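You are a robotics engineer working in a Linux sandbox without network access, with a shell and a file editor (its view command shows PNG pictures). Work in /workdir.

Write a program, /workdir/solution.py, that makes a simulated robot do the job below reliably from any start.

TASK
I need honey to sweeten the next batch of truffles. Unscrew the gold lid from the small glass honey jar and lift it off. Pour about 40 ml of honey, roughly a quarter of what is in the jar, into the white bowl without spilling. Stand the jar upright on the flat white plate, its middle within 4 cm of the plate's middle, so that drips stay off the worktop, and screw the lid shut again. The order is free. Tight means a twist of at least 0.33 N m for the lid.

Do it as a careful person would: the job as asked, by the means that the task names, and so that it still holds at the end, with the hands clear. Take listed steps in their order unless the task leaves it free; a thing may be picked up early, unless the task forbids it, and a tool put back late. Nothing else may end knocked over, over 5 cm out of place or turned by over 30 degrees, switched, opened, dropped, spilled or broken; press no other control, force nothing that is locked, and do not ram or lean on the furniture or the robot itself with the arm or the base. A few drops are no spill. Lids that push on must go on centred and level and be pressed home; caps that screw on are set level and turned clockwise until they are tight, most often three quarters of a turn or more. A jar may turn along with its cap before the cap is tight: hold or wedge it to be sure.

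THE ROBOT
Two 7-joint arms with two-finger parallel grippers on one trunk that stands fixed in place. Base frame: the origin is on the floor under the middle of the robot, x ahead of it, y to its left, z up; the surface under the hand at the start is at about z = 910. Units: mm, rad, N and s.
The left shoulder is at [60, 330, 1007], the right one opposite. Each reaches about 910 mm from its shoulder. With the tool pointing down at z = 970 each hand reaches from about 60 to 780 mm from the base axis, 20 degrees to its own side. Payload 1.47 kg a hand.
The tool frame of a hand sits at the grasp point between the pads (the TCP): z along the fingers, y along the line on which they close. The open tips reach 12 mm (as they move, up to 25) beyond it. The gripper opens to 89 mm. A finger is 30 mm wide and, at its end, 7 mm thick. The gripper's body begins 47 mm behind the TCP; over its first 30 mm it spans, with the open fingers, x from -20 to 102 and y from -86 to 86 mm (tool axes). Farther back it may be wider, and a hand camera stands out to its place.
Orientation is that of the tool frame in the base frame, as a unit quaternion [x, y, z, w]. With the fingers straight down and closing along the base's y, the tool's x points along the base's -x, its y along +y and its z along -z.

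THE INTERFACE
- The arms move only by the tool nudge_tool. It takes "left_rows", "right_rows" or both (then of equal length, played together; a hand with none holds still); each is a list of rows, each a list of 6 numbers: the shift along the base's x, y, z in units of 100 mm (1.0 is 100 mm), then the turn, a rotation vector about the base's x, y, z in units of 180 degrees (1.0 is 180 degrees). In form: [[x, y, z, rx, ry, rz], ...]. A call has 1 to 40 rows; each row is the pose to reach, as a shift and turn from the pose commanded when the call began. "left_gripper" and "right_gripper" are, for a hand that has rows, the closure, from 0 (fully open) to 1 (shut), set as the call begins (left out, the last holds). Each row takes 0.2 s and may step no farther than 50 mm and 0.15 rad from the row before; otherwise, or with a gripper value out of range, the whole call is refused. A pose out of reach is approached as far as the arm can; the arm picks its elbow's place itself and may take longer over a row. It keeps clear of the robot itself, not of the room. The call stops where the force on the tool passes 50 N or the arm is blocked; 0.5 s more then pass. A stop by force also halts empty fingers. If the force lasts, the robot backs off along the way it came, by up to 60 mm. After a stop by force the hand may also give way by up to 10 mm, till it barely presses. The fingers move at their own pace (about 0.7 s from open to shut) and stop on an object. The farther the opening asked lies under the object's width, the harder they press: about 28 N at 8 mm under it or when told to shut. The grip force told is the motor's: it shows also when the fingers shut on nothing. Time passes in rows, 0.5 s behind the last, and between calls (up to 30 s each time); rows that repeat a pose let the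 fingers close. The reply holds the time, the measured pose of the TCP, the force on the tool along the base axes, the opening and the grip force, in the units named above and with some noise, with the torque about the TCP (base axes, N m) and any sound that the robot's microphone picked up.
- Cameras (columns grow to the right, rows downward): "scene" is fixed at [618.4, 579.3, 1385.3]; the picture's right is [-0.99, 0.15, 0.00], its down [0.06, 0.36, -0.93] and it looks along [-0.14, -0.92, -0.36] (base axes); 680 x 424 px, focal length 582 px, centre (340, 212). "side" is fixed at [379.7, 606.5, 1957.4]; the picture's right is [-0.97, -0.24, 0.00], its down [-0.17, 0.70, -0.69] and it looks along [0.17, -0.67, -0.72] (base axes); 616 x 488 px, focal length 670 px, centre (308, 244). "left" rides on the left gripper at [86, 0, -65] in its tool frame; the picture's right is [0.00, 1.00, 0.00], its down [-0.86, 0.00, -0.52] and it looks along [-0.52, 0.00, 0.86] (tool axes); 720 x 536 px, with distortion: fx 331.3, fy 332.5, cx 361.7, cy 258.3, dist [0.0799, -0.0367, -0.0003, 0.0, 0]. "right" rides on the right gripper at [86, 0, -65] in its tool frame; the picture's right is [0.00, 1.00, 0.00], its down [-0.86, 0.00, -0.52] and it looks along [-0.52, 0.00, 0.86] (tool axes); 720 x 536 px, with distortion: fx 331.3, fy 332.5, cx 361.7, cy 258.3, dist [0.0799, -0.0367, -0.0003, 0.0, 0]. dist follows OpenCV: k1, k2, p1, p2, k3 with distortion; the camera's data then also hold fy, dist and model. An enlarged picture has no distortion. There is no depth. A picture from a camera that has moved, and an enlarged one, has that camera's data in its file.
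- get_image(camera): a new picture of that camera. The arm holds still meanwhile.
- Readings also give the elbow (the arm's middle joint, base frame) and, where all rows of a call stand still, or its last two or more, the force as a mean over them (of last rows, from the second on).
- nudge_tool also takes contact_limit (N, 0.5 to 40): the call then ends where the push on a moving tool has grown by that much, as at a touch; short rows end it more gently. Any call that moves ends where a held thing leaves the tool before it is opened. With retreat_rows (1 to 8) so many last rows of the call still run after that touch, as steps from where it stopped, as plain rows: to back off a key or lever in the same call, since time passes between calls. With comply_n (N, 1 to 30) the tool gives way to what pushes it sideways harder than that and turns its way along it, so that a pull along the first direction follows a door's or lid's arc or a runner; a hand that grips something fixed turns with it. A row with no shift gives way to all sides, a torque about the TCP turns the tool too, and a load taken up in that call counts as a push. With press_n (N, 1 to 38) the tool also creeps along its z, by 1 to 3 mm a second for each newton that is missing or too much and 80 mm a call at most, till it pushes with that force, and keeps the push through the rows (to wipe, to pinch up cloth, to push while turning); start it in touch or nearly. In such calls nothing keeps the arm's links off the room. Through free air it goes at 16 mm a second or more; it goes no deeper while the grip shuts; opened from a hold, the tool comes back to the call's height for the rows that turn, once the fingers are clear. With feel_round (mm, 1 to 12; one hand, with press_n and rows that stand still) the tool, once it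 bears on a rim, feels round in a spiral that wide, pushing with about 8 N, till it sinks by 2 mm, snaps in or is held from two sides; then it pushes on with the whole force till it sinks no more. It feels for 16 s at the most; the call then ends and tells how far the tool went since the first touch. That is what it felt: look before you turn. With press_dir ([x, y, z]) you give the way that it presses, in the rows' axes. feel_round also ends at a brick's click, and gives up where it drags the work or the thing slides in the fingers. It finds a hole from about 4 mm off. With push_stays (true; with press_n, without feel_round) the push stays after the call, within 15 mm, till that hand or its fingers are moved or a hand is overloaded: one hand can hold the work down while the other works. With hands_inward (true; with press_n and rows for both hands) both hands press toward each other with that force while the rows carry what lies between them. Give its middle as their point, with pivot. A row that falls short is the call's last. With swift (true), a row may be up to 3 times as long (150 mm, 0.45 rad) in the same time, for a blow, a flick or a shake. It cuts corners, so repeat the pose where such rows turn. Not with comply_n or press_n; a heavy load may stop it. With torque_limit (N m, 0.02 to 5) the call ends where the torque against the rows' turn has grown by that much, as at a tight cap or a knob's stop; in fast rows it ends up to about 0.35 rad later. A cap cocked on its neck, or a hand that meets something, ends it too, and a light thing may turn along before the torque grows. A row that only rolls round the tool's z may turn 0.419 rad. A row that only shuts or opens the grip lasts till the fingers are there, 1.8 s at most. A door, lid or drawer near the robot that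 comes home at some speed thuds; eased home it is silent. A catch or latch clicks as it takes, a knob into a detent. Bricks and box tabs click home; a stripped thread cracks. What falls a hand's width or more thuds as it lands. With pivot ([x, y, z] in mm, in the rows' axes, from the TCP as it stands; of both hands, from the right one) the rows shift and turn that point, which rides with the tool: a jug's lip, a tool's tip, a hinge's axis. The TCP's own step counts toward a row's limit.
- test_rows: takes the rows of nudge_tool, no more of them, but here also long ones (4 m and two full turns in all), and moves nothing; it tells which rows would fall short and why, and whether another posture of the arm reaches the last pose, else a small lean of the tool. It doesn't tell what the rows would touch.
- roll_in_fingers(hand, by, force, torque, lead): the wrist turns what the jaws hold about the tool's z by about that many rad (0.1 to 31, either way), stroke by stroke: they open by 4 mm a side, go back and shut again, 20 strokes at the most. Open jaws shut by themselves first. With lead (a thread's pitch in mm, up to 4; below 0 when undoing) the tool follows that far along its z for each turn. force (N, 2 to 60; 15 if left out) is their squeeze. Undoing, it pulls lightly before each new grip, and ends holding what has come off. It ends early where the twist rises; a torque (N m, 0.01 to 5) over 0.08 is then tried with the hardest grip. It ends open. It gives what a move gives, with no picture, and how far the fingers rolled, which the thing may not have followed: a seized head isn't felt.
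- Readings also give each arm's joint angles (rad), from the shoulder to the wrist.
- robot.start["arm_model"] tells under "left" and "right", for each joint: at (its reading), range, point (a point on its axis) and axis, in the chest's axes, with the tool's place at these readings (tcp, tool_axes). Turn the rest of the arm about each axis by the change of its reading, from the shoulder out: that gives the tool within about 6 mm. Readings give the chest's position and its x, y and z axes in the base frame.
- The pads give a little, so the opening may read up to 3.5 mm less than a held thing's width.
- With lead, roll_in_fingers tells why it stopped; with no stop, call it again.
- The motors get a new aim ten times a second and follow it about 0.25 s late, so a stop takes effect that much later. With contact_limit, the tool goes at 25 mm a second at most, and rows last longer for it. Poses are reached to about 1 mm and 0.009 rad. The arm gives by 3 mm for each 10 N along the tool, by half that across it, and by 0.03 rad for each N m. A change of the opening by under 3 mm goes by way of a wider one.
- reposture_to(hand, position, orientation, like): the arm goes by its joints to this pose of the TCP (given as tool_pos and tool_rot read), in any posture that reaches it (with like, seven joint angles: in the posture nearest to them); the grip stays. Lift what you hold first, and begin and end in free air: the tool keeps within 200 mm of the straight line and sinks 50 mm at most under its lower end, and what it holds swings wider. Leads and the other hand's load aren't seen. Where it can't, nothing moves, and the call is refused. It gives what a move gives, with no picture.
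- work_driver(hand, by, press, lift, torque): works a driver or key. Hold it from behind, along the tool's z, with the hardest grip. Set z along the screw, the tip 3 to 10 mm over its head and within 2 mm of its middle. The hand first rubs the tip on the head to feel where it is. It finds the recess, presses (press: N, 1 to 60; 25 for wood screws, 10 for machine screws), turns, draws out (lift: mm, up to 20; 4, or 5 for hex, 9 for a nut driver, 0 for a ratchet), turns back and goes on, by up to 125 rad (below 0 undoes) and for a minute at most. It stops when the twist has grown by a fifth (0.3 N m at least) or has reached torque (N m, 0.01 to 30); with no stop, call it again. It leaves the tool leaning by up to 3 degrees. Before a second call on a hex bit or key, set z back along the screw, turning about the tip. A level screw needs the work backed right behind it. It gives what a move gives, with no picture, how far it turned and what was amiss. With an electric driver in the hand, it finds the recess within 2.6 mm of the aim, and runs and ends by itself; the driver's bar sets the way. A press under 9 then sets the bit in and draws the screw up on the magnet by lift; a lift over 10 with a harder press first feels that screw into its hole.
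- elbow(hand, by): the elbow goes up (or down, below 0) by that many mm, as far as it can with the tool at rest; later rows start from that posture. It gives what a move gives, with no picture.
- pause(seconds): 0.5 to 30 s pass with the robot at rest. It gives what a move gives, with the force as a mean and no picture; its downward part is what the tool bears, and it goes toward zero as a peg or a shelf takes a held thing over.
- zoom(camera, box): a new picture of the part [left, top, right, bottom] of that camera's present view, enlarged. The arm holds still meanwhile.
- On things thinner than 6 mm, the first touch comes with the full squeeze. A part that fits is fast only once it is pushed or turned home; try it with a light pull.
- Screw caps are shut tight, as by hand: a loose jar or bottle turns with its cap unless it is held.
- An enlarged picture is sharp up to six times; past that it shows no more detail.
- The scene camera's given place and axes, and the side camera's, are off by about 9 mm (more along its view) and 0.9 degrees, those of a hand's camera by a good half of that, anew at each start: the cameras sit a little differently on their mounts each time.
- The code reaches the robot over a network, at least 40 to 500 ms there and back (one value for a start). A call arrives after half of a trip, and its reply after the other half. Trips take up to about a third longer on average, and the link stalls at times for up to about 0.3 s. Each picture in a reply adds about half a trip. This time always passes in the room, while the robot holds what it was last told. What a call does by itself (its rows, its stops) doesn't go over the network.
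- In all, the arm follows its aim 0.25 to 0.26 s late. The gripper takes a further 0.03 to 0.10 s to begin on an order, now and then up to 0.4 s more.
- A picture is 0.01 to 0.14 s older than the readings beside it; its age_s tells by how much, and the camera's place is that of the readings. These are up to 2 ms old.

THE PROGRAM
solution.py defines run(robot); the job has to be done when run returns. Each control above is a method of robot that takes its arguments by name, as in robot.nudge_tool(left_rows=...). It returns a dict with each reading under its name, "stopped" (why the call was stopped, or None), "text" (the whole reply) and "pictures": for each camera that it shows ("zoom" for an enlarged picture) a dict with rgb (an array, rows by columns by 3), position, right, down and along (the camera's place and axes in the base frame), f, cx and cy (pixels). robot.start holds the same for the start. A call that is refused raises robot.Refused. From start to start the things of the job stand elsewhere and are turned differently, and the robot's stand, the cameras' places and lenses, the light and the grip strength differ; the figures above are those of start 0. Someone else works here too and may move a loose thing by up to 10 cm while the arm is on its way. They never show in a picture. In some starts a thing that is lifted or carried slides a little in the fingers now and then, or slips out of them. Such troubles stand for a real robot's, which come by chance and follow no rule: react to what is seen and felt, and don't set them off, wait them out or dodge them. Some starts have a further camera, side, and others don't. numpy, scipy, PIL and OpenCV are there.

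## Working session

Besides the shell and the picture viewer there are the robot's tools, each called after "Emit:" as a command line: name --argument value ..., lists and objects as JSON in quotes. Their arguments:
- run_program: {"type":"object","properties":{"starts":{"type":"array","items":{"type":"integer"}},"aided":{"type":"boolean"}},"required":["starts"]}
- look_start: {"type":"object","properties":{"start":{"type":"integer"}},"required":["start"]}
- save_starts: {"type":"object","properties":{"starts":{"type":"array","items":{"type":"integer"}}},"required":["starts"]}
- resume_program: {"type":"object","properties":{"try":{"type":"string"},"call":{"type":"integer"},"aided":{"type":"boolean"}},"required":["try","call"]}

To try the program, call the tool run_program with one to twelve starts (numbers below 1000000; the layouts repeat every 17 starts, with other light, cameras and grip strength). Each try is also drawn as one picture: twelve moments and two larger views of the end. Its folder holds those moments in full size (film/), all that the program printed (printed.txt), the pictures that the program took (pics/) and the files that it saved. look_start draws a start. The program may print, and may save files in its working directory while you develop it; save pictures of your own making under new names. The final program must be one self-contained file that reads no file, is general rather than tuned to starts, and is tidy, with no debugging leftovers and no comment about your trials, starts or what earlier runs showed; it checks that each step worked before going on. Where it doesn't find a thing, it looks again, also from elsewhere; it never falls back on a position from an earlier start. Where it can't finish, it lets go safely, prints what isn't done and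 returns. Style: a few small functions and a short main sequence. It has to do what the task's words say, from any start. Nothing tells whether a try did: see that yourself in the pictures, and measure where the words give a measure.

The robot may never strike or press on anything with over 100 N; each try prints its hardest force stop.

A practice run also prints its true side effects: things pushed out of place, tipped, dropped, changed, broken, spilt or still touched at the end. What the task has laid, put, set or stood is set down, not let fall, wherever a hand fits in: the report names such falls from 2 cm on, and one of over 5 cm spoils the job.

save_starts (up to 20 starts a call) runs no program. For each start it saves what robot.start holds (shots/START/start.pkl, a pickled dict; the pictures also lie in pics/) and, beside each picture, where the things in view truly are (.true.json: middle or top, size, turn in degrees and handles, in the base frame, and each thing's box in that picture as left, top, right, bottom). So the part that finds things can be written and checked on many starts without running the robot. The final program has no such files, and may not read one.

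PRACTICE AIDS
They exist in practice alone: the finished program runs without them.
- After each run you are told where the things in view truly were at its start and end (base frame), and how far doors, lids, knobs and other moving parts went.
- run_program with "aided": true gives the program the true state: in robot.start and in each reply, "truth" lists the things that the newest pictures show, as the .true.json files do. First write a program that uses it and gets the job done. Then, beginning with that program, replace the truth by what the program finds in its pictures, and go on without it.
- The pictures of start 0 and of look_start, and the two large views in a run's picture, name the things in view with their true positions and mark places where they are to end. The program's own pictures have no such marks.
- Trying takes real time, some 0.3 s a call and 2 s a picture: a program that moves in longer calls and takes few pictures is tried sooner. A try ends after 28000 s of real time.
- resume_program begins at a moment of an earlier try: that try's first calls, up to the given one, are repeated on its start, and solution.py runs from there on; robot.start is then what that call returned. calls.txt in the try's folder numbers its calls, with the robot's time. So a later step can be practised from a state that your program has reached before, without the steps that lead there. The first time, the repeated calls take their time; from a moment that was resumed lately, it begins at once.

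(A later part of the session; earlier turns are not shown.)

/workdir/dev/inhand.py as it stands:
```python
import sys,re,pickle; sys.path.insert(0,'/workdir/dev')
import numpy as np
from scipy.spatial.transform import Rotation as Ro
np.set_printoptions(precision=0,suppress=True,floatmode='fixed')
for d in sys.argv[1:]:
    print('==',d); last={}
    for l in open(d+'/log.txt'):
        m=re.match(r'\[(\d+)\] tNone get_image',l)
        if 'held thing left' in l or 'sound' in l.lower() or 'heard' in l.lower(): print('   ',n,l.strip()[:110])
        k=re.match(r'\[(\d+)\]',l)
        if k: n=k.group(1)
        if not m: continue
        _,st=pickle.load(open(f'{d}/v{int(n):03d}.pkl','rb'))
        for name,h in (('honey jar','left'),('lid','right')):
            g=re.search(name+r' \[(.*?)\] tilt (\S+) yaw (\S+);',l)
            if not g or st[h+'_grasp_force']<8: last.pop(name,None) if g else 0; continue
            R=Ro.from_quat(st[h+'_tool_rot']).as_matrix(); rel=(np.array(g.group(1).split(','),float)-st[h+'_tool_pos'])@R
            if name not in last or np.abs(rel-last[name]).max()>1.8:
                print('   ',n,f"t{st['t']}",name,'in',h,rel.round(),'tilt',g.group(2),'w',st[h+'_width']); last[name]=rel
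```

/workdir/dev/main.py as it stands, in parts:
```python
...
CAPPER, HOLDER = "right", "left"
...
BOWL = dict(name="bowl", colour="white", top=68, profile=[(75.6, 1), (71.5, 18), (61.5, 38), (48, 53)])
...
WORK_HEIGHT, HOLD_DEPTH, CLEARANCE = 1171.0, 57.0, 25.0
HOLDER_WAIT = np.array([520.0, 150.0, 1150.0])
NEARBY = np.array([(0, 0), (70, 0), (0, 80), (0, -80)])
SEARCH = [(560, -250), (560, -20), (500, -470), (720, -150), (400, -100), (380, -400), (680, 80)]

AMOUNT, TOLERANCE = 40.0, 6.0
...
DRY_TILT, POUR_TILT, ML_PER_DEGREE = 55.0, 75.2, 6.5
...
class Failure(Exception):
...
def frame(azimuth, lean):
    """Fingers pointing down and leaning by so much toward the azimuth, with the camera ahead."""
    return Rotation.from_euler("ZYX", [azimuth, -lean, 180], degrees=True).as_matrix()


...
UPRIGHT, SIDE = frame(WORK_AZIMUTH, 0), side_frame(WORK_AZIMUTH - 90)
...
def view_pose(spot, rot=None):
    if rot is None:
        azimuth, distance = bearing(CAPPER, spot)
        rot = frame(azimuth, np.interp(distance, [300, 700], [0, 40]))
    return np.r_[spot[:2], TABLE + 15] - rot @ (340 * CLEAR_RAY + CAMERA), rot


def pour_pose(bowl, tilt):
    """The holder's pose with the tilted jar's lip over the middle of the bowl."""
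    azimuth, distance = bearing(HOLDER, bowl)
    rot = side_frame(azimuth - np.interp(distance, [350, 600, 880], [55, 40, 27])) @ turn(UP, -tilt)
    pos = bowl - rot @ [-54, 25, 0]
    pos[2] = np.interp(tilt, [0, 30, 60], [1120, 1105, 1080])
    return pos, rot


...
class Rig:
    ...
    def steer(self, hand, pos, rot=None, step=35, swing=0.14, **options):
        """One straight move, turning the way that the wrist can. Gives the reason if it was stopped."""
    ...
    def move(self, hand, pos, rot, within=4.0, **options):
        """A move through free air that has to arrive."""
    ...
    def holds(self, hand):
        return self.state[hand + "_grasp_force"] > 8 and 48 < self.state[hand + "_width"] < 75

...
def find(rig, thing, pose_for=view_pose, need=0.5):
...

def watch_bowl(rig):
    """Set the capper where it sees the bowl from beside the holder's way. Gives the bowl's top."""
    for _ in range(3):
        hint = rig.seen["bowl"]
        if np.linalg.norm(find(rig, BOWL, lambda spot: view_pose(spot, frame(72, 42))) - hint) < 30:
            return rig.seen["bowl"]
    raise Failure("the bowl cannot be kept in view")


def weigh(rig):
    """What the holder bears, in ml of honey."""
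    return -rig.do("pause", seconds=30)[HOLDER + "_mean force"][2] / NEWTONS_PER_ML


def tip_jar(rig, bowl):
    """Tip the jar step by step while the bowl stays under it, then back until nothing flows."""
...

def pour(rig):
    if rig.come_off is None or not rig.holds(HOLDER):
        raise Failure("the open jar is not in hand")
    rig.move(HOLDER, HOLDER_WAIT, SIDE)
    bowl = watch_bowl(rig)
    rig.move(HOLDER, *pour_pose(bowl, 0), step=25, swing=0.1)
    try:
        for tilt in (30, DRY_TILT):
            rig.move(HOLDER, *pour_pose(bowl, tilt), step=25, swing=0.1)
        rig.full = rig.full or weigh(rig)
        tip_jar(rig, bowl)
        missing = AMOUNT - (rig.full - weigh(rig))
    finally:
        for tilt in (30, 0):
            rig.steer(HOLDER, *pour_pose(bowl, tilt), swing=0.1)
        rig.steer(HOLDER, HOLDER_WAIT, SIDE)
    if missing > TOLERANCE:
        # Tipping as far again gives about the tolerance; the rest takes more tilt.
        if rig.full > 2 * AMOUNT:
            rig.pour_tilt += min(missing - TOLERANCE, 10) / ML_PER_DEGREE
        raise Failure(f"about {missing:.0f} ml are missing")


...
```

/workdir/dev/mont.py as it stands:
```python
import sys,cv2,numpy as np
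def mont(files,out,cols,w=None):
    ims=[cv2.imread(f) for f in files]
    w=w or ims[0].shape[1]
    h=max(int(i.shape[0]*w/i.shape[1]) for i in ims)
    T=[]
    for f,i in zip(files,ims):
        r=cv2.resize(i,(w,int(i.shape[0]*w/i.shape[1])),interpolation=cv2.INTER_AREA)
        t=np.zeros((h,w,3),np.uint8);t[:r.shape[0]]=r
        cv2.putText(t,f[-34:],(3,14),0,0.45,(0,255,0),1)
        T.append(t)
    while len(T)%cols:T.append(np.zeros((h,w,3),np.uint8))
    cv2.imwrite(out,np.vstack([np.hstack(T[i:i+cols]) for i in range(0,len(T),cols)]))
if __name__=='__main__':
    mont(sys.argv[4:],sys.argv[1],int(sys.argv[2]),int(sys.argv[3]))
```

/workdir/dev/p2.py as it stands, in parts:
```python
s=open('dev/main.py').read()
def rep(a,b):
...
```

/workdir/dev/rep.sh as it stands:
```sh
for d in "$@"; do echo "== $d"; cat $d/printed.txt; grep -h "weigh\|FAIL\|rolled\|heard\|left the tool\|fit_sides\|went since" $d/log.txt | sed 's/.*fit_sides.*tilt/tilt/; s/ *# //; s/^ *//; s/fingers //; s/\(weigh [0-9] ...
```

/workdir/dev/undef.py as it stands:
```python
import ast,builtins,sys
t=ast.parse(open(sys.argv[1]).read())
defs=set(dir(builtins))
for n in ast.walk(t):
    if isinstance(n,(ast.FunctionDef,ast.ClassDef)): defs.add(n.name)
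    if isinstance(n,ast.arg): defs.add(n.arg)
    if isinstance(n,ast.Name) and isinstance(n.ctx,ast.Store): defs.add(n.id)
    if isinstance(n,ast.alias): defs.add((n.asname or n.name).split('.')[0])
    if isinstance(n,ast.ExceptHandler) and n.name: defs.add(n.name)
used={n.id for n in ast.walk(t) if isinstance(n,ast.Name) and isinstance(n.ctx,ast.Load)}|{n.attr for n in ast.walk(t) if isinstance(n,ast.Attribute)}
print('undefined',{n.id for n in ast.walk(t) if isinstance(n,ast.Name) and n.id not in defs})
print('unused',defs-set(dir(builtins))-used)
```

```bash
cd /workdir; sed -n '/STEP close_jar done/,$p' runs/026_start48/log.txt | cut -c1-230; grep -n "locate plate\|locate bowl" runs/026_start48/log.txt
```

```text
   # STEP close_jar done
[93] t242.6 nudge_tool {'right_rows': 1, 'right_gripper': 0.12}
      L p[438.8, -260.5, 1115.8] F[0.0, 0.23, -3.81] T[0.0, -0.01, 0.01] w68.0 g26.7 q[0.7 0.2 0.3 1.8 2.4 0.6 0.5]
      R p[437.1, -258.4, 1172.4] F[0.11, -0.31, 0.73] T[-0.02, -0.03, -0.02] w78.4 g0.0 q[ 0.1 -0.3  0.1  1.7  0.   1.7 -0. ]
[94] tNone get_image {'camera': 'right'} honey jar [438.0, -259.0, 1119.0] tilt 0 yaw 27.0; cereal bowl [578.0, -52.0, 944.0] tilt 0 yaw -15.0; lid [439.0, -259.0, 1164.0] tilt 0 yaw 91.0;
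   # fit_round lid [ 438.7 -258.2 1171. ] match 0.58
[95] t243.7 nudge_tool {'right_rows': 1}
      L p[438.9, -260.4, 1115.7] F[-1.0, 0.6, -3.9] T[0.01, -0.04, -0.01] w68.0 g26.8 q[0.7 0.2 0.3 1.8 2.4 0.6 0.5]
      R p[439.3, -257.8, 1174.5] F[-0.7, -0.2, 0.0] T[0.01, 0.0, 0.02] w78.4 g0.0 q[ 0.1 -0.3  0.1  1.8  0.   1.6 -0.1]
[96] t245.4 nudge_tool {'right_rows': 1, 'right_gripper': 1}
      L p[439.0, -260.4, 1115.4] F[0.07, 0.1, -3.93] T[0.01, -0.01, 0.07] w68.0 g26.7 q[0.7 0.2 0.3 1.8 2.4 0.6 0.5]
      R p[439.4, -258.3, 1175.0] F[-0.45, -0.29, 0.44] T[-0.03, 0.0, -0.01] w58.4 g27.7 q[ 0.1 -0.3  0.1  1.8  0.   1.6 -0.1]
[97] t246.4 nudge_tool {'left_rows': 1, 'left_gripper': 0}
      L p[439.0, -260.5, 1115.8] F[0.05, 0.22, -1.02] T[0.02, -0.01, 0.02] w88.8 g0.1 q[0.7 0.2 0.3 1.8 2.4 0.6 0.5]
      R p[439.3, -258.2, 1173.2] F[-0.02, -0.23, -0.15] T[0.0, 0.01, 0.01] w58.4 g28.1 q[ 0.1 -0.3  0.1  1.8  0.   1.6 -0.1]
[98] t248.3 nudge_tool {'left_rows': 3}
      L p[419.1, -188.3, 1114.2] F[1.3, -0.8, 0.1] T[-0.02, -0.03, -0.01] w88.8 g0.0 q[0.6 0.  0.2 2.1 2.4 0.7 0.6]
      R p[439.3, -258.2, 1173.4] F[-0.4, -0.2, -0.4] T[-0.02, 0.0, 0.0] w58.4 g28.0 q[ 0.1 -0.3  0.1  1.8  0.   1.6 -0.1]
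[99] t251.1 nudge_tool {'left_rows': 11}
      L p[521.2, 148.7, 1151.1] F[-0.3, -0.6, 0.6] T[-0.04, -0.01, 0.02] w88.8 g0.0 q[ 0.2 -0.2 -0.3  2.3  1.6  1.4  1. ]
      R p[439.4, -258.3, 1173.3] F[-0.5, -0.5, 0.5] T[0.02, 0.02, 0.01] w58.4 g27.7 q[ 0.1 -0.3  0.1  1.8  0.   1.6 -0.1]
[100] t257.1 nudge_tool {'right_rows': 8, 'contact_limit': 8}
      L p[521.1, 148.3, 1151.1] F[0.3, -0.3, -0.9] T[0.01, -0.02, -0.01] w88.8 g0.0 q[ 0.2 -0.2 -0.3  2.3  1.6  1.4  1. ]
      R p[438.3, -258.7, 1058.3] F[0.6, 0.0, 1.0] T[0.04, -0.01, 0.02] w58.4 g27.8 q[ 0.1 -0.4  0.1  2.2  0.   1.3 -0.1]
[101] t266.7 nudge_tool {'right_rows': 15, 'contact_limit': 4}
      L p[521.1, 148.3, 1151.2] F[-0.6, 0.4, -0.3] T[0.02, 0.0, 0.0] w88.8 g0.0 q[ 0.2 -0.2 -0.3  2.3  1.6  1.4  1. ]
      R p[540.5, -456.3, 1057.2] F[0.5, -0.9, 0.2] T[-0.01, -0.02, -0.01] w58.4 g28.1 q[-0.1  0.  -0.1  1.8 -0.   1.3  0. ]
   # carry None
[102] tNone get_image {'camera': 'right'} honey jar [541.0, -456.0, 1000.0] tilt 1 yaw -2.0; cereal bowl [578.0, -52.0, 944.0] tilt 0 yaw -15.0; lid [540.0, -456.0, 1045.0] tilt 1 yaw 62.0;
   # fit_round plate [ 540.2 -457.7  931.5] match 0.75
[103] t270.8 nudge_tool {'right_rows': 32, 'contact_limit': 4}
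      L p[521.1, 148.3, 1151.1] F[0.3, 0.7, -0.5] T[0.02, -0.01, 0.02] w88.8 g0.0 q[ 0.2 -0.2 -0.3  2.3  1.6  1.4  1. ]
      R p[539.8, -456.9, 1020.8] F[0.2, 0.1, 0.1] T[-0.05, 0.01, 0.0] w58.4 g26.8 q[-0.1  0.  -0.1  1.9 -0.   1.2  0. ]
      stopped in row 16 (right hand): the force on the tool changed by as much as was asked; the commanded pose now lies on the row's line, as far along as the tool got
[104] t272.0 nudge_tool {'right_rows': 1, 'right_gripper': 0}
      L p[521.1, 148.4, 1151.2] F[0.05, 0.08, 0.18] T[0.01, -0.03, -0.01] w88.8 g0.0 q[ 0.2 -0.2 -0.3  2.3  1.6  1.4  1. ]
      R p[539.4, -457.0, 1021.1] F[0.28, 0.7, -0.38] T[0.01, 0.0, 0.04] w88.8 g1.7 q[-0.1  0.  -0.1  1.9  0.   1.2 -0. ]
[105] t273.9 nudge_tool {'right_rows': 3}
      L p[521.1, 148.3, 1151.2] F[0.2, 0.2, -0.5] T[-0.01, 0.0, 0.0] w88.8 g0.1 q[ 0.2 -0.2 -0.3  2.3  1.6  1.4  1. ]
      R p[535.4, -456.9, 1094.7] F[0.1, 0.9, -0.3] T[0.03, -0.01, -0.01] w88.5 g0.0 q[-0.1  0.  -0.1  1.7  0.   1.4 -0. ]
[106] t275.4 nudge_tool {'right_rows': 4}
      L p[521.0, 148.2, 1151.2] F[0.7, -0.2, 0.1] T[-0.01, -0.04, -0.02] w88.8 g0.0 q[ 0.2 -0.2 -0.3  2.3  1.6  1.4  1. ]
      R p[456.7, -434.4, 1173.2] F[-0.2, 0.1, 0.7] T[-0.01, 0.05, 0.0] w88.5 g0.0 q[-0.1 -0.5 -0.1  2.  -0.1  1.3  0.1]
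[107] tNone get_image {'camera': 'right'} honey jar [546.0, -438.0, 964.0] tilt 0 yaw 2.0; cereal bowl [578.0, -52.0, 944.0] tilt 0 yaw -15.0; lid [546.0, -438.0, 1009.0] tilt 0 yaw 66.0;
   # fit_round lid [ 546.5 -437.6 1012. ] match 0.76
   # fit_round lid [ 572. -434. 1009.] match 0.00
   # fit_round lid [ 548. -464. 1009.] match 0.00
   # locate lid [ 546.5 -437.6 1012. ]
[108] t276.5 nudge_tool {'right_rows': 1}
      L p[521.1, 148.3, 1151.2] F[-1.0, -0.1, -0.3] T[0.01, -0.01, 0.02] w88.8 g0.0 q[ 0.2 -0.2 -0.3  2.3  1.6  1.4  1. ]
      R p[456.9, -435.5, 1174.0] F[0.4, 0.0, 0.4] T[0.03, 0.03, -0.03] w88.5 g0.1 q[-0.1 -0.5 -0.1  2.  -0.1  1.3  0.1]
[109] tNone get_image {'camera': 'right'} honey jar [546.0, -438.0, 964.0] tilt 0 yaw 2.0; cereal bowl [578.0, -52.0, 944.0] tilt 0 yaw -15.0; lid [546.0, -438.0, 1009.0] tilt 0 yaw 66.0;
   # fit_round plate [ 540.2 -458.2  930.9] match 1.00
   # fit_round plate [ 255.9 -405.8  939.8] match 0.10
   # fit_round plate [ 413.8 -408.9  932.3] match 0.10
   # locate plate [ 540.2 -458.2  930.9]
   # STEP place_jar done
[110] t277.6 nudge_tool {'right_rows': 1, 'right_gripper': 0}
      L p[521.1, 148.3, 1151.2] F[0.3, 0.19, 0.02] T[-0.04, 0.01, 0.05] w88.8 g0.1 q[ 0.2 -0.2 -0.3  2.3  1.6  1.4  1. ]
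      R p[456.8, -435.7, 1174.1] F[-0.2, -0.19, -0.41] T[0.03, 0.0, 0.0] w88.5 g0.1 q[-0.1 -0.5 -0.1  2.  -0.1  1.3  0.1]
[111] t278.8 nudge_tool {'right_rows': 3}
      L p[521.1, 148.3, 1151.1] F[0.3, -0.2, -0.3] T[0.0, -0.02, -0.01] w88.8 g0.0 q[ 0.2 -0.2 -0.3  2.3  1.6  1.4  1. ]
      R p[433.3, -429.8, 1244.6] F[-0.3, -0.3, 0.1] T[0.02, -0.02, 0.0] w88.5 g0.0 q[-0.1 -0.5 -0.1  1.8 -0.1  1.5  0.1]
   # STEP let_go done
8:   # locate bowl None
12:   # locate bowl [579.3 -54.3 977.4]
16:   # locate plate [ 538.2 -451.3  937.6]
63:   # locate bowl [578.3 -51.4 978.5]
71:   # locate plate [ 540.1 -458.   931. ]
163:   # locate bowl [577.6 -50.7 979.2]
378:   # locate plate [ 540.2 -458.2  930.9]
```

```bash
cd /workdir; python dev/inhand.py runs/026_start* | cut -c1-250 | head -80; sed -n '/STEP pour FAILED/,/STEP pour done/p' runs/026_start42/log.txt | grep -v "^      [LR]" | cut -c1-160 | head -70
```

```text
== runs/026_start41
    27 t47.9 lid in right [-0.  0. 10.] tilt 1 w 59.3
    33 t59.3 honey jar in left [-7. -0.  1.] tilt 1 w 69.0
    36 t83.5 lid in right [ 0. -0. 10.] tilt 0 w 59.4
    77 t218.6 honey jar in left [ -1.   0. -12.] tilt 1 w 66.9
    106 t300.4 lid in right [-1.  0. 10.] tilt 0 w 58.7
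== runs/026_start42
    27 t47.2 lid in right [-1. -0. 12.] tilt 0 w 59.4
    33 t60.1 honey jar in left [-7.  0. -2.] tilt 0 w 68.8
    36 t84.1 lid in right [-0.  0. 10.] tilt 0 w 59.2
    132 t349.9 lid in right [0. 0. 9.] tilt 0 w 58.7
== runs/026_start43
    27 t57.2 lid in right [ 1.  0. 12.] tilt 1 w 58.5
    32 t68.2 honey jar in left [-8. -0. -1.] tilt 1 w 69.2
    35 t93.3 lid in right [-0. -0. 10.] tilt 1 w 58.4
    85 t255.8 honey jar in left [-7. -0. -4.] tilt 1 w 67.0
    100 t300.9 lid in right [-1. -0. 10.] tilt 1 w 59.6
== runs/026_start44
    27 t47.7 lid in right [ 0. -0. 11.] tilt 1 w 58.5
    32 t57.1 honey jar in left [-6. -0.  1.] tilt 1 w 68.1
    35 t80.7 lid in right [ 0. -0.  8.] tilt 0 w 58.3
    74 t204.1 honey jar in left [-5. -0.  1.] tilt 0 w 68.1
    90 t240.1 honey jar in left [-6.  0. -4.] tilt 0 w 69.3
    105 t284.4 lid in right [ 1.  1. 11.] tilt 0 w 59.5
== runs/026_start45
    27 t51.2 lid in right [-1.  0. 13.] tilt 0 w 58.5
    32 t60.4 honey jar in left [-5.  0.  1.] tilt 0 w 69.1
    35 t84.2 lid in right [-1.  0.  9.] tilt 0 w 57.7
    46 t133.3 honey jar in left [-3.  0. -0.] tilt 55 w 68.7
    74 t210.3 lid in right [-1. -1.  4.] tilt 1 w 57.7
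    86 t237.4 lid in right [ 1. -0. 10.] tilt 0 w 58.4
    90 t256.2 honey jar in left [-1.  0. -0.] tilt 0 w 68.6
    105 t301.6 lid in right [ 2. -1. 11.] tilt 0 w 59.1
== runs/026_start46
    27 t38.0 lid in right [-1.  0. 11.] tilt 1 w 59.6
    32 t47.0 honey jar in left [-4. -0.  1.] tilt 1 w 67.7
    35 t70.4 lid in right [-0. -1. 10.] tilt 1 w 59.2
    72 t143.7 honey jar in left [-4.  0. -1.] tilt 0 w 66.8
    80 t165.4 lid in right [ 1. -0.  9.] tilt 0 w 59.4
== runs/026_start47
    28 t50.0 lid in right [ 0.  1. 11.] tilt 1 w 59.1
    33 t59.2 honey jar in left [-8. -0. -0.] tilt 1 w 68.4
    36 t83.2 lid in right [1. 0. 9.] tilt 0 w 58.7
    47 t130.2 honey jar in left [-4. -0. -1.] tilt 55 w 66.8
    105 t280.4 lid in right [2. 0. 9.] tilt 1 w 59.1
== runs/026_start48
    27 t39.5 lid in right [ 0. -0. 12.] tilt 0 w 58.3
    32 t50.3 honey jar in left [-5.  0.  1.] tilt 0 w 69.3
    35 t73.9 lid in right [ 1. -0. 10.] tilt 0 w 57.9
    83 t203.4 honey jar in left [-3. -0.  1.] tilt 0 w 68.3
    87 t222.4 honey jar in left [-3. -0. -1.] tilt 0 w 68.0
    102 t266.7 lid in right [-1. -0. 12.] tilt 1 w 58.4
== runs/026_start49
    27 t55.1 lid in right [-2.  0. 14.] tilt 0 w 59.4
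    32 t64.7 honey jar in left [-7. -0.  2.] tilt 0 w 68.9
    35 t88.9 lid in right [-0. -0.  8.] tilt 0 w 59.3
    84 t235.2 honey jar in left [-7.  0. -0.] tilt 0 w 68.9
    99 t277.3 lid in right [ 2.  0. 11.] tilt 0 w 58.7
== runs/026_start50
    27 t51.0 lid in right [ 2.  0. 13.] tilt 1 w 59.1
    33 t61.3 honey jar in left [-7.  0. -2.] tilt 0 w 68.2
    36 t85.5 lid in right [-0. -0.  9.] tilt 1 w 59.0
    106 t289.3 lid in right [ 2. -0.  9.] tilt 0 w 59.3
== runs/026_start52
    27 t35.4 lid in right [ 0. -0. 11.] tilt 0 w 58.8
    32 t44.3 honey jar in left [-7. -0.  2.] tilt 0 w 67.1
    35 t67.6 lid in right [ 1. -0. 10.] tilt 1 w 58.9
    101 t258.4 lid in right [-1.  0. 13.] tilt 0 w 58.8
== runs/026_start54
    27 t41.5 lid in right [ 0. -0. 11.] tilt 1 w 59.2
    32 t50.6 honey jar in left [-6. -0.  2.] tilt 1 w 69.2
    35 t73.9 lid in right [-1. -1. 10.] tilt 1 w 58.4
    92 t242.4 honey jar in left [-6. -0.  4.] tilt 1 w 67.1
    100 t265.9 lid in right [ 1. -0. 11.] tilt 1 w 58.6
   # STEP pour FAILED about 7 ml are missing
[73] t200.1 nudge_tool {'left_rows': 1}
[74] t200.9 nudge_tool {'right_rows': 1}
[75] tNone get_image {'camera': 'right'} honey jar [520.0, 152.0, 1156.0] tilt 1 yaw 53.0; cereal bowl [669.0, -22.0, 944.0] tilt 0 yaw 89.0; lid [616.0, -180.0
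   # fit_round bowl [668.  -20.8 977.5] match 0.99
   # fit_round bowl [482. -68. 978.] match 0.00
   # fit_round bowl [947. -44. 978.] match 0.00
   # locate bowl [668.  -20.8 977.5]
[76] t203.7 nudge_tool {'left_rows': 9}
[77] t205.7 nudge_tool {'left_rows': 6}
[78] t207.2 nudge_tool {'left_rows': 5}
[79] tNone get_image {'camera': 'right'} honey jar [619.0, -41.0, 1087.0] tilt 55 yaw 78.0; cereal bowl [669.0, -22.0, 944.0] tilt 0 yaw 89.0; lid [616.0, -180.
   # fit_round bowl [667.6 -21.2 978.4] match 0.67
[80] t208.9 nudge_tool {'left_rows': 4}
[81] t212.0 pause {'seconds': 2.5}
[82] tNone get_image {'camera': 'right'} honey jar [619.0, -42.0, 1083.0] tilt 65 yaw 86.0; cereal bowl [669.0, -22.0, 944.0] tilt 0 yaw 89.0; lid [616.0, -180.
   # fit_round bowl [667.6 -21.1 978.3] match 0.62
[83] t213.1 nudge_tool {'left_rows': 1}
[84] t216.2 pause {'seconds': 2.5}
[85] tNone get_image {'camera': 'right'} honey jar [619.0, -41.0, 1083.0] tilt 67 yaw 88.0; cereal bowl [669.0, -22.0, 944.0] tilt 0 yaw 89.0; lid [616.0, -180.
   # fit_round bowl [667.6 -21.1 978.3] match 0.62
[86] t217.3 nudge_tool {'left_rows': 1}
[87] t220.4 pause {'seconds': 2.5}
[88] tNone get_image {'camera': 'right'} honey jar [619.0, -42.0, 1082.0] tilt 68 yaw 89.0; cereal bowl [669.0, -22.0, 944.0] tilt 0 yaw 89.0; lid [616.0, -180.
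   # fit_round bowl [667.8 -21.1 978.1] match 0.65
[89] t221.4 nudge_tool {'left_rows': 1}
[90] t224.5 pause {'seconds': 2.5}
[91] tNone get_image {'camera': 'right'} honey jar [619.0, -42.0, 1083.0] tilt 71 yaw 92.0; cereal bowl [669.0, -22.0, 944.0] tilt 0 yaw 89.0; lid [616.0, -180.
   # fit_round bowl [667.7 -21.2 978.2] match 0.67
[92] t225.6 nudge_tool {'left_rows': 1}
[93] t228.7 pause {'seconds': 2.5}
[94] tNone get_image {'camera': 'right'} honey jar [620.0, -41.0, 1082.0] tilt 73 yaw 94.0; cereal bowl [669.0, -22.0, 944.0] tilt 0 yaw 89.0; lid [616.0, -180.
   # fit_round bowl [667.  -21.6 979.9] match 0.64
[95] t230.5 nudge_tool {'left_rows': 1}
[96] t233.6 pause {'seconds': 2.5}
[97] tNone get_image {'camera': 'right'} honey jar [620.0, -41.0, 1082.0] tilt 74 yaw 95.0; cereal bowl [669.0, -22.0, 944.0] tilt 0 yaw 89.0; lid [616.0, -180.
   # fit_round bowl [667.6 -21.2 978.5] match 0.64
[98] t234.7 nudge_tool {'left_rows': 1}
[99] t237.8 pause {'seconds': 2.5}
[100] t239.2 nudge_tool {'left_rows': 4}
[101] t269.9 pause {'seconds': 30}
   # weigh 242.63829665044295
[102] t271.4 nudge_tool {'left_rows': 5}
[103] t273.2 nudge_tool {'left_rows': 6}
[104] t275.4 nudge_tool {'left_rows': 7}
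   # STEP pour done
```

```bash
cd /workdir; ls runs/026_start48/film; for d in runs/026_start* runs/025_start*; do echo -n "$d "; sed -n '/STEP close_jar done/,$p' $d/log.txt | grep -A2 "'right_gripper': 0}" | sed -n 3p | cut -c1-120;  sed -n '/STEP close_jar done/,$p' $d/log.txt | grep get_image | tail -3 | head -2 | sed 's/.*honey jar/   /; s/;.*//' | tr '\n' ' '; echo; done; python dev/mont.py /tmp/m.png 2 720 runs/026_start48/v102.png runs/026_start48/v107.png runs/026_start48/film/1[01]*
```

```text
00_0s.png
01_12s.png
02_25s.png
03_40s.png
04_74s.png
05_87s.png
06_121s.png
07_138s.png
08_183s.png
09_221s.png
10_251s.png
11_279s.png
runs/026_start41       R p[441.8, -593.5, 1017.6] F[0.13, 0.05, -0.03] T[-0.01, 0.05, 0.04] w88.5 g0.1 q[-0.3 -0.1 -0.3  2.  -0.   1.2  0
    [441.0, -593.0, 1001.0] tilt 0 yaw -110.0     [442.0, -593.0, 964.0] tilt 0 yaw -110.0 
runs/026_start42       R p[444.3, -422.3, 1016.8] F[-0.15, -0.07, 0.06] T[0.01, 0.01, 0.01] w88.6 g0.1 q[-0.1 -0.3 -0.2  2.2 -0.   1.2  0
    [444.0, -422.0, 1003.0] tilt 0 yaw 24.0     [445.0, -423.0, 964.0] tilt 0 yaw 24.0 
runs/026_start43       R p[494.9, -428.5, 1018.5] F[0.1, 0.12, -0.26] T[-0.02, -0.03, -0.04] w88.7 g0.1 q[-0.1 -0.1 -0.2  2.  -0.   1.2  
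    [496.0, -427.0, 1002.0] tilt 1 yaw -178.0     [495.0, -428.0, 964.0] tilt 0 yaw -178.0 
runs/026_start44       R p[589.8, -415.1, 1018.4] F[-0.11, -0.09, -0.07] T[-0.04, 0.01, 0.02] w88.8 g0.0 q[ 0.   0.  -0.2  1.9  0.   1.  
    [593.0, -415.0, 1003.0] tilt 0 yaw 77.0     [593.0, -415.0, 964.0] tilt 0 yaw 77.0 
runs/026_start45       R p[541.9, -480.4, 1017.8] F[-0.22, 0.17, -0.1] T[0.0, 0.01, -0.01] w88.8 g0.0 q[-0.1  0.  -0.2  1.9  0.   1.1 -0.
    [545.0, -482.0, 1003.0] tilt 0 yaw 139.0     [545.0, -481.0, 964.0] tilt 0 yaw 139.0 
runs/026_start46       R p[471.2, -382.4, 1016.4] F[0.09, 0.02, 0.01] T[0.02, -0.01, 0.0] w88.5 g0.1 q[-0.1 -0.2 -0.   2.1 -0.   1.2  0. 
    [474.0, -382.0, 1005.0] tilt 0 yaw -24.0     [473.0, -382.0, 964.0] tilt 0 yaw -24.0 
runs/026_start47       R p[537.7, -352.9, 1016.4] F[0.21, -0.09, 0.07] T[-0.03, -0.02, -0.02] w89.0 g0.0 q[ 0.1 -0.  -0.1  1.9 -0.   1.2 
    [541.0, -352.0, 1005.0] tilt 1 yaw 11.0     [540.0, -354.0, 964.0] tilt 0 yaw 11.0 
runs/026_start48       R p[539.4, -457.0, 1021.1] F[0.28, 0.7, -0.38] T[0.01, 0.0, 0.04] w88.8 g1.7 q[-0.1  0.  -0.1  1.9  0.   1.2 -0. ]
    [541.0, -456.0, 1000.0] tilt 1 yaw -2.0     [546.0, -438.0, 964.0] tilt 0 yaw 2.0 
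runs/026_start49       R p[585.0, -388.0, 1018.2] F[-0.14, 0.06, 0.0] T[-0.01, -0.03, -0.03] w88.7 g0.1 q[ 0.   0.  -0.1  1.9  0.   1.   
    [588.0, -389.0, 1003.0] tilt 0 yaw 22.0     [588.0, -388.0, 964.0] tilt 0 yaw 22.0 
runs/026_start50       R p[446.5, -355.1, 1016.7] F[0.12, 0.06, -0.03] T[0.0, -0.01, -0.03] w88.9 g0.0 q[ 0.  -0.3 -0.1  2.2 -0.   1.2  0
    [448.0, -355.0, 1004.0] tilt 0 yaw -79.0     [448.0, -355.0, 964.0] tilt 0 yaw -79.0 
runs/026_start52       R p[576.2, -411.4, 1020.1] F[-0.25, 0.03, 0.09] T[-0.01, -0.01, -0.01] w89.0 g0.1 q[-0.1  0.  -0.1  1.9 -0.   1.1 
    [576.0, -412.0, 1002.0] tilt 0 yaw 64.0     [577.0, -411.0, 964.0] tilt 0 yaw 64.0 
runs/026_start54       R p[563.5, -428.6, 1019.2] F[0.33, -0.09, -0.12] T[0.02, -0.02, 0.03] w88.9 g0.1 q[-0.1  0.  -0.1  1.9  0.   1.1 -
    [564.0, -429.0, 1003.0] tilt 1 yaw 4.0     [565.0, -430.0, 964.0] tilt 0 yaw 4.0 
runs/025_start27       R p[586.5, -416.6, 1019.4] F[0.07, -0.08, -0.03] T[0.03, 0.02, 0.0] w89.2 g0.0 q[ 0.   0.  -0.2  1.9  0.   1.  -0.
    [590.0, -418.0, 1002.0] tilt 1 yaw 94.0     [589.0, -418.0, 964.0] tilt 0 yaw 94.0 
runs/025_start34       R p[618.9, -382.5, 1020.4] F[-0.18, -0.26, 0.05] T[0.02, -0.01, 0.05] w88.9 g0.1 q[-0.   0.1 -0.1  1.9  0.   0.9 -
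    [624.0, -384.0, 1001.0] tilt 1 yaw 68.0     [622.0, -385.0, 964.0] tilt 0 yaw 68.0 
runs/025_start36       R p[717.9, -170.0, 1020.0] F[-0.21, 0.0, -0.05] T[-0.03, 0.03, -0.01] w88.9 g0.0 q[ 0.1  0.3  0.1  1.9 -0.1  0.3  
    [725.0, -170.0, 1002.0] tilt 1 yaw -64.0     [726.0, -168.0, 964.0] tilt 0 yaw -64.0 
runs/025_start40       R p[610.3, -374.1, 1019.4] F[0.12, 0.11, 0.0] T[0.02, -0.01, 0.02] w88.9 g0.1 q[ 0.   0.1 -0.1  1.9  0.   0.9 -0. 
    [614.0, -376.0, 1002.0] tilt 1 yaw 40.0     [614.0, -376.0, 964.0] tilt 0 yaw 40.0 
```

View /tmp/m.png

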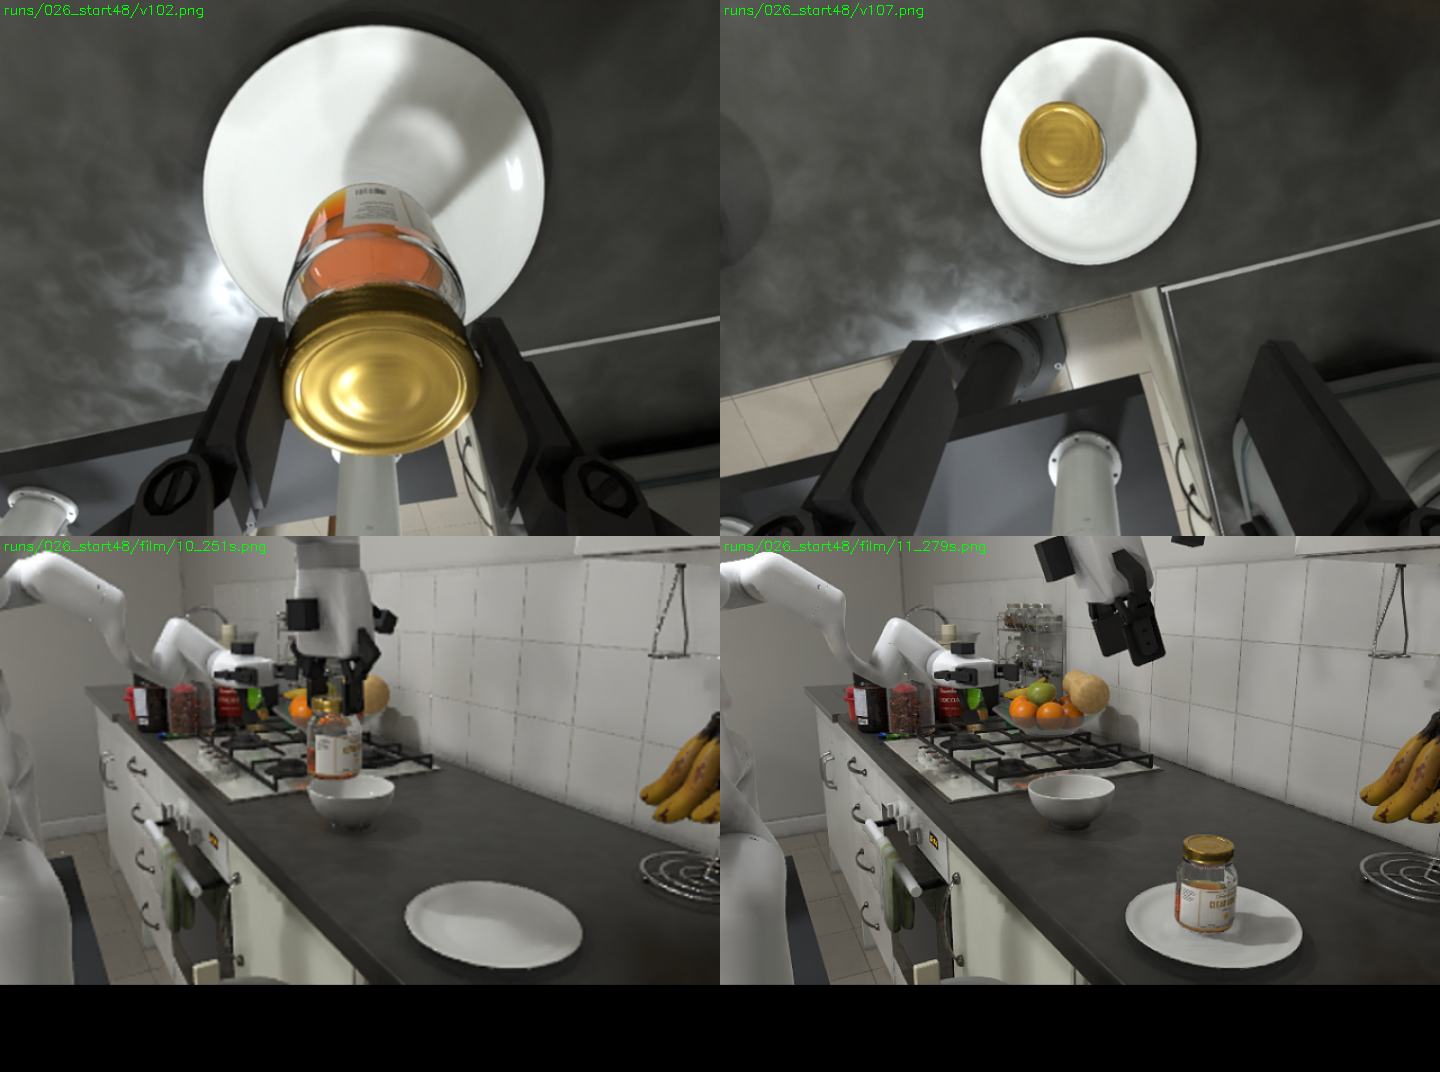

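```bash
cd /workdir; cp dev/main.py dev/main_v6.py; python - <<'E'
s=open('dev/main.py').read()
s=s.replace('''HOLDER_WAIT = np.array([520.0, 150.0, 1150.0])
''','''HOLDER_WAIT = np.array([520.0, 150.0, 1150.0])
CUPBOARD = 540.0  # beyond this x, a wall cupboard may hang over the capper's side of the worktop
''')
s=s.replace('''def pour_pose(bowl, tilt):''','''def watch_pose(x, y):
    """The capper's view of the bowl from beside the holder's way, with the wrist under the cupboard."""
    return view_pose((x, y), frame(72, np.interp(x, [CUPBOARD, CUPBOARD + 100], [42, 55])))


def pour_pose(bowl, tilt):''')
a=s.index('def watch_bowl(rig):');b=s.index('def weigh(rig):')
s=s[:a]+s[b:]
a=s.index('def pour(rig):');b=s.index('    if missing > TOLERANCE:')
s=s[:a]+'''def serve(rig, bowl):
    """Take the open jar to the bowl, tip it and bring it back. Gives all that has been poured so far."""
    rig.move(HOLDER, *pour_pose(bowl, 0), step=25, swing=0.1)
    try:
        for tilt in (30, DRY_TILT):
            rig.move(HOLDER, *pour_pose(bowl, tilt), step=25, swing=0.1)
        rig.full = rig.full or weigh(rig)
        tip_jar(rig, bowl)
        return rig.full - weigh(rig)
    finally:
        for tilt in (30, 0):
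            rig.steer(HOLDER, *pour_pose(bowl, tilt), swing=0.1)
        rig.steer(HOLDER, HOLDER_WAIT, SIDE)


def pour(rig):
    if rig.come_off is None or not rig.holds(HOLDER):
        raise Failure("the open jar is not in hand")
    rig.move(HOLDER, HOLDER_WAIT, SIDE)
    bowl = find(rig, BOWL)
    entry = watch_pose(min(bowl[0], CUPBOARD), bowl[1])
    rig.move(CAPPER, *entry)
    try:
        rig.move(CAPPER, *watch_pose(*bowl[:2]))
        missing = AMOUNT - serve(rig, bowl)
    finally:
        rig.steer(CAPPER, *entry)
'''+s[b:]
open('dev/main.py','w').write(s)
E
python dev/undef.py dev/main.py; cat dev/main.py dev/dbg.py > solution.py; sed -i 's/grep -h "weigh/grep -h "leant\\|weigh/' dev/rep.sh
```

```text
undefined set()
unused {'__init__', '_', 'run'}
```

Emit:
run_program --starts '[63,58,68,70]' --aided true

```text
start 63: the program ran to its end; ended at 275 s after 111 calls; force stops 0; side effects: none; picture: runs/027_start63/film.png
truly, at the start (base frame, mm): honey jar middle [447.0, -173.0, 958.0], turned 10.0 degrees; cereal bowl middle [754.0, -77.0, 944.0], turned -14.0 degrees; side plate top [469.0, -379.0, 916.0], turned -81.0 degrees; lid middle [447.0, -173.0, 1002.0], turned 10.0 degrees; small burner cap middle [565.0, 294.0, 938.0], turned -90.0 degrees; side plate middle [469.0, -379.0, 920.0], turned -81.0 degrees; pan support middle [665.0, 302.0, 934.0], turned -90.0 degrees; spark button middle [435.0, 299.0, 920.0], slid to -0.0 (shut 0.0, open 3.0); food processor dial middle [98.0, -529.0, 981.0], turned to 0.0 degrees (shut 0.0, open 60.0); large burner cap middle [765.0, 294.0, 938.0], turned -90.0 degrees
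truly, at the end (base frame, mm): honey jar middle [470.0, -380.0, 964.0], turned -24.0 degrees; cereal bowl middle [754.0, -77.0, 944.0], turned -14.0 degrees; side plate top [469.0, -379.0, 916.0], turned -81.0 degrees; lid middle [470.0, -380.0, 1009.0], turned 46.0 degrees; pan support middle [665.0, 302.0, 934.0], turned -90.0 degrees; side plate middle [469.0, -379.0, 920.0], turned -81.0 degrees; food processor dial middle [98.0, -529.0, 981.0], turned to 0.0 degrees (shut 0.0, open 60.0)
truly, parts that move: spark button slides from 0 (shut) to 3 (open) mm: -0 at the start, -0 to -0 on the way, -0 at the end; food processor dial turns from 0 (shut) to 60 (open) degrees: 0 at the start, 0 to 0 on the way, 0 at the end; front left hob knob turns from 0 (shut) to 160 (open) degrees: 0 at the start, 0 to 0 on the way, 0 at the end

start 58: the program ran to its end; ended at 340 s after 119 calls; force stops 0; side effects: none; picture: runs/027_start58/film.png
truly, at the start (base frame, mm): honey jar middle [335.0, -434.0, 958.0], turned -105.0 degrees; cereal bowl middle [626.0, -335.0, 944.0], turned -116.0 degrees; side plate top [440.0, -592.0, 916.0], turned -90.0 degrees; lid middle [335.0, -434.0, 1002.0], turned -105.0 degrees; spark button middle [385.0, 199.0, 920.0], slid to -0.0 (shut 0.0, open 3.0); small burner cap middle [515.0, 194.0, 938.0], turned -90.0 degrees; front right hob knob middle [387.0, 263.0, 927.0], turned to 0.0 degrees (shut 0.0, open 160.0)
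truly, at the end (base frame, mm): honey jar middle [441.0, -594.0, 964.0], turned -124.0 degrees; cereal bowl middle [626.0, -335.0, 944.0], turned -116.0 degrees; side plate top [440.0, -592.0, 916.0], turned -90.0 degrees; small burner cap middle [515.0, 194.0, 938.0], turned -90.0 degrees; pan support middle [615.0, 202.0, 934.0], turned -90.0 degrees; lid middle [441.0, -594.0, 1009.0], turned -63.0 degrees; orange middle [680.0, 319.0, 1007.0], turned 30.0 degrees; spark button middle [385.0, 199.0, 920.0], slid to -0.0 (shut 0.0, open 3.0); front right hob knob middle [387.0, 263.0, 927.0], turned to 0.0 degrees (shut 0.0, open 160.0); large burner cap middle [715.0, 194.0, 938.0], turned -90.0 degrees; orange middle [638.0, 377.0, 1004.0], turned -44.0 degrees; green apple middle [691.0, 396.0, 1050.0], turned -65.0 degrees; butternut squash middle [787.0, 349.0, 1067.0], turned -26.0 degrees; orange middle [747.0, 343.0, 996.0], turned 51.0 degrees; green apple middle [707.0, 395.0, 991.0], turned -94.0 degrees; side plate middle [440.0, -592.0, 920.0], turned -90.0 degrees
truly, parts that move: spark button slides from 0 (shut) to 3 (open) mm: -0 at the start, -0 to -0 on the way, -0 at the end; front right hob knob turns from 0 (shut) to 160 (open) degrees: 0 at the start, 0 to 0 on the way, 0 at the end; back right hob knob turns from 0 (shut) to 160 (open) degrees: 0 at the start, 0 to 0 on the way, 0 at the end; walnut jar lid turns from 0 (shut) to 150 (open) degrees: -0 at the start, -0 to -0 on the way, -0 at the end; raisin jar lid turns from 0 (shut) to 150 (open) degrees: -0 at the start, -0 to -0 on the way, -0 at the end

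start 68: the program ran to its end; ended at 291 s after 115 calls; force stops 0; side effects: none; picture: runs/027_start68/film.png
truly, at the start (base frame, mm): honey jar middle [549.0, -85.0, 958.0], turned 98.0 degrees; cereal bowl middle [729.0, -58.0, 944.0], turned -101.0 degrees; side plate top [621.0, -382.0, 916.0], turned 32.0 degrees; lid middle [549.0, -85.0, 1002.0], turned 98.0 degrees; spark button middle [485.0, 299.0, 920.0], slid to -0.0 (shut 0.0, open 3.0)
truly, at the end (base frame, mm): honey jar middle [625.0, -381.0, 964.0], turned 68.0 degrees; cereal bowl middle [729.0, -58.0, 944.0], turned -101.0 degrees; side plate top [621.0, -382.0, 916.0], turned 32.0 degrees; lid middle [625.0, -381.0, 1009.0], turned 138.0 degrees; small burner cap middle [615.0, 294.0, 938.0], turned -90.0 degrees; spark button middle [485.0, 299.0, 920.0], slid to -0.0 (shut 0.0, open 3.0); front right hob knob middle [487.0, 363.0, 927.0], turned to 0.0 degrees (shut 0.0, open 160.0); pan support middle [715.0, 302.0, 934.0], turned -90.0 degrees; side plate middle [621.0, -382.0, 920.0], turned 32.0 degrees; large burner cap middle [815.0, 294.0, 938.0], turned -90.0 degrees; orange middle [780.0, 419.0, 1007.0], turned 30.0 degrees; food processor dial middle [148.0, -529.0, 981.0], turned to 0.0 degrees (shut 0.0, open 60.0)
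truly, parts that move: spark button slides from 0 (shut) to 3 (open) mm: -0 at the start, -0 to -0 on the way, -0 at the end; front right hob knob turns from 0 (shut) to 160 (open) degrees: 0 at the start, 0 to 0 on the way, 0 at the end; back right hob knob turns from 0 (shut) to 160 (open) degrees: 0 at the start, 0 to 0 on the way, 0 at the end; back left hob knob turns from 0 (shut) to 160 (open) degrees: 0 at the start, 0 to 0 on the way, 0 at the end; oven timer dial turns from 0 (shut) to 270 (open) degrees: 0 at the start, 0 to 0 on the way, 0 at the end; front left hob knob turns from 0 (shut) to 160 (open) degrees: 0 at the start, 0 to 0 on the way, 0 at the end; food processor dial turns from 0 (shut) to 60 (open) degrees: 0 at the start, 0 to 0 on the way, 0 at the end

start 70: the program ran to its end; ended at 281 s after 116 calls; force stops 0; side effects: none; picture: runs/027_start70/film.png
truly, at the start (base frame, mm): honey jar middle [402.0, -87.0, 958.0], turned -39.0 degrees; cereal bowl middle [399.0, 53.0, 944.0], turned 91.0 degrees; side plate top [723.0, -168.0, 916.0], turned -70.0 degrees; lid middle [402.0, -87.0, 1002.0], turned -39.0 degrees; spark button middle [435.0, 299.0, 920.0], slid to -0.0 (shut 0.0, open 3.0)
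truly, at the end (base frame, mm): honey jar middle [722.0, -168.0, 964.0], turned -62.0 degrees; cereal bowl middle [399.0, 53.0, 944.0], turned 91.0 degrees; side plate top [723.0, -168.0, 916.0], turned -70.0 degrees; small burner cap middle [565.0, 294.0, 938.0], turned -90.0 degrees; lid middle [722.0, -168.0, 1009.0], turned 18.0 degrees; spark button middle [435.0, 299.0, 920.0], slid to -0.0 (shut 0.0, open 3.0); pan support middle [665.0, 302.0, 934.0], turned -90.0 degrees; front right hob knob middle [437.0, 363.0, 927.0], turned to 0.0 degrees (shut 0.0, open 160.0); side plate middle [723.0, -168.0, 920.0], turned -70.0 degrees; large burner cap middle [765.0, 294.0, 938.0], turned -90.0 degrees; back right hob knob middle [437.0, 419.0, 927.0], turned to 0.0 degrees (shut 0.0, open 160.0); orange middle [730.0, 418.0, 1007.0], turned 30.0 degrees; orange middle [688.0, 477.0, 1004.0], turned -44.0 degrees; back left hob knob middle [437.0, 475.0, 927.0], turned to 0.0 degrees (shut 0.0, open 160.0); wire masher middle [875.0, -378.0, 1328.0], turned -90.0 degrees; green apple middle [741.0, 496.0, 1050.0], turned -65.0 degrees
truly, parts that move: spark button slides from 0 (shut) to 3 (open) mm: -0 at the start, -0 to -0 on the way, -0 at the end; front right hob knob turns from 0 (shut) to 160 (open) degrees: 0 at the start, 0 to 0 on the way, 0 at the end; back right hob knob turns from 0 (shut) to 160 (open) degrees: 0 at the start, 0 to 0 on the way, 0 at the end; back left hob knob turns from 0 (shut) to 160 (open) degrees: 0 at the start, 0 to 0 on the way, 0 at the end; oven timer dial turns from 0 (shut) to 270 (open) degrees: 0 at the start, 0 to 0 on the way, 0 at the end
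```

```bash
cd /workdir; sh dev/rep.sh runs/027_start*; for d in runs/027_start*; do sed -n '/STEP open_jar done/,/STEP pour/p' $d/log.txt | grep "fit_round bowl\|locate bowl" | grep -v "match 0.[01]" | sed 's/.*bowl//' | tr '\n' '|'; echo; done; F=""; for d in runs/027_start*; do n=$(sed -n '/STEP open_jar done/,/STEP pour/p' $d/log.txt | grep get_image | tail -1 | sed 's/^\[\([0-9]*\)\].*/\1/'); F="$F $d/v$(printf %03d $n).png"; done; python dev/mont.py /tmp/m.png 2 720 $F
```

```text
== runs/027_start58
rolled: -5.76|tilt -0.3|tilt -0.4|weigh 284.9|weigh 239.7|tilt -0.2|tilt -0.3|feel [2.2, 1.0, 0.4]|tilt 0.3|rolled: 4.573|rolled: 0.017|
== runs/027_start63
rolled: -5.934|tilt 0.4|tilt 0.3|weigh 286.4|weigh 247.6|tilt 0.4|tilt -0.4|rolled: 4.573|rolled: 0.017|
== runs/027_start68
rolled: -5.934|tilt -0.1|tilt 0.1|weigh 281.4|weigh 246.2|tilt 0.6|tilt 0.4|feel [-0.7, -0.2, -7.2]|tilt 0.6|rolled: 4.451|rolled: 0.017|
== runs/027_start70
rolled: -6.109|tilt 0.6|tilt 1.8|weigh 282.1|weigh 245.5|tilt 1.3|tilt 1.6|feel [1.2, -0.8, -7.3]|tilt 1.5|rolled: 4.573|rolled: 0.017|
 [ 626.4 -336.1  978. ] match 1.00| [ 468.3 -535.2 1012.7] match 0.50| [ 626.4 -336.1  978. ]| [ 625.3 -335.9  980. ] match 0.78| [ 625.2 -335.8  980.2] match 0.85| [ 625.2 -335.8  980.1] match 0.83| [ 625.2 -335.9  980.2] match 0.85| [ 625.3 -335.9  980.1] match 0.83| [ 625.2 -335.9  980. ] match 0.86| [ 625.1 -335.9  980.1] match 0.89|
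 [753.4 -76.4 979.4] match 1.00| [753.4 -76.4 979.4]| [753.  -76.6 979.1] match 0.79| [752.9 -76.7 979.3] match 0.78| [752.8 -76.8 979.6] match 0.78| [752.8 -76.9 979.7] match 0.76| [752.7 -76.9 979.7] match 0.82| [752.8 -76.7 979.6] match 0.81| [752.8 -76.8 979.6] match 0.78|
 [729.3 -56.9 979.2] match 0.99| [ 632.9 -348.2  961.4] match 0.31| [729.3 -56.9 979.2]| [727.5 -57.6 980.1] match 0.82| [727.4 -57.7 980.3] match 0.78| [727.3 -57.6 980.4] match 0.78| [727.4 -57.7 980.4] match 0.78| [727.3 -57.7 980.5] match 0.78| [727.3 -57.7 980.4] match 0.79| [727.4 -57.6 980.3] match 0.76|
 [398.3  53.5 975.9] match 1.00| [398.3  53.5 975.9]| [399.   54.4 976.1] match 0.74| [399.   54.3 976. ] match 0.72| [399.1  54.3 975.9] match 0.74| [399.   54.3 976.1] match 0.72| [399.2  54.3 975.8] match 0.72| [399.1  54.3 976. ] match 0.72| [399.   54.3 976.2] match 0.69|
```

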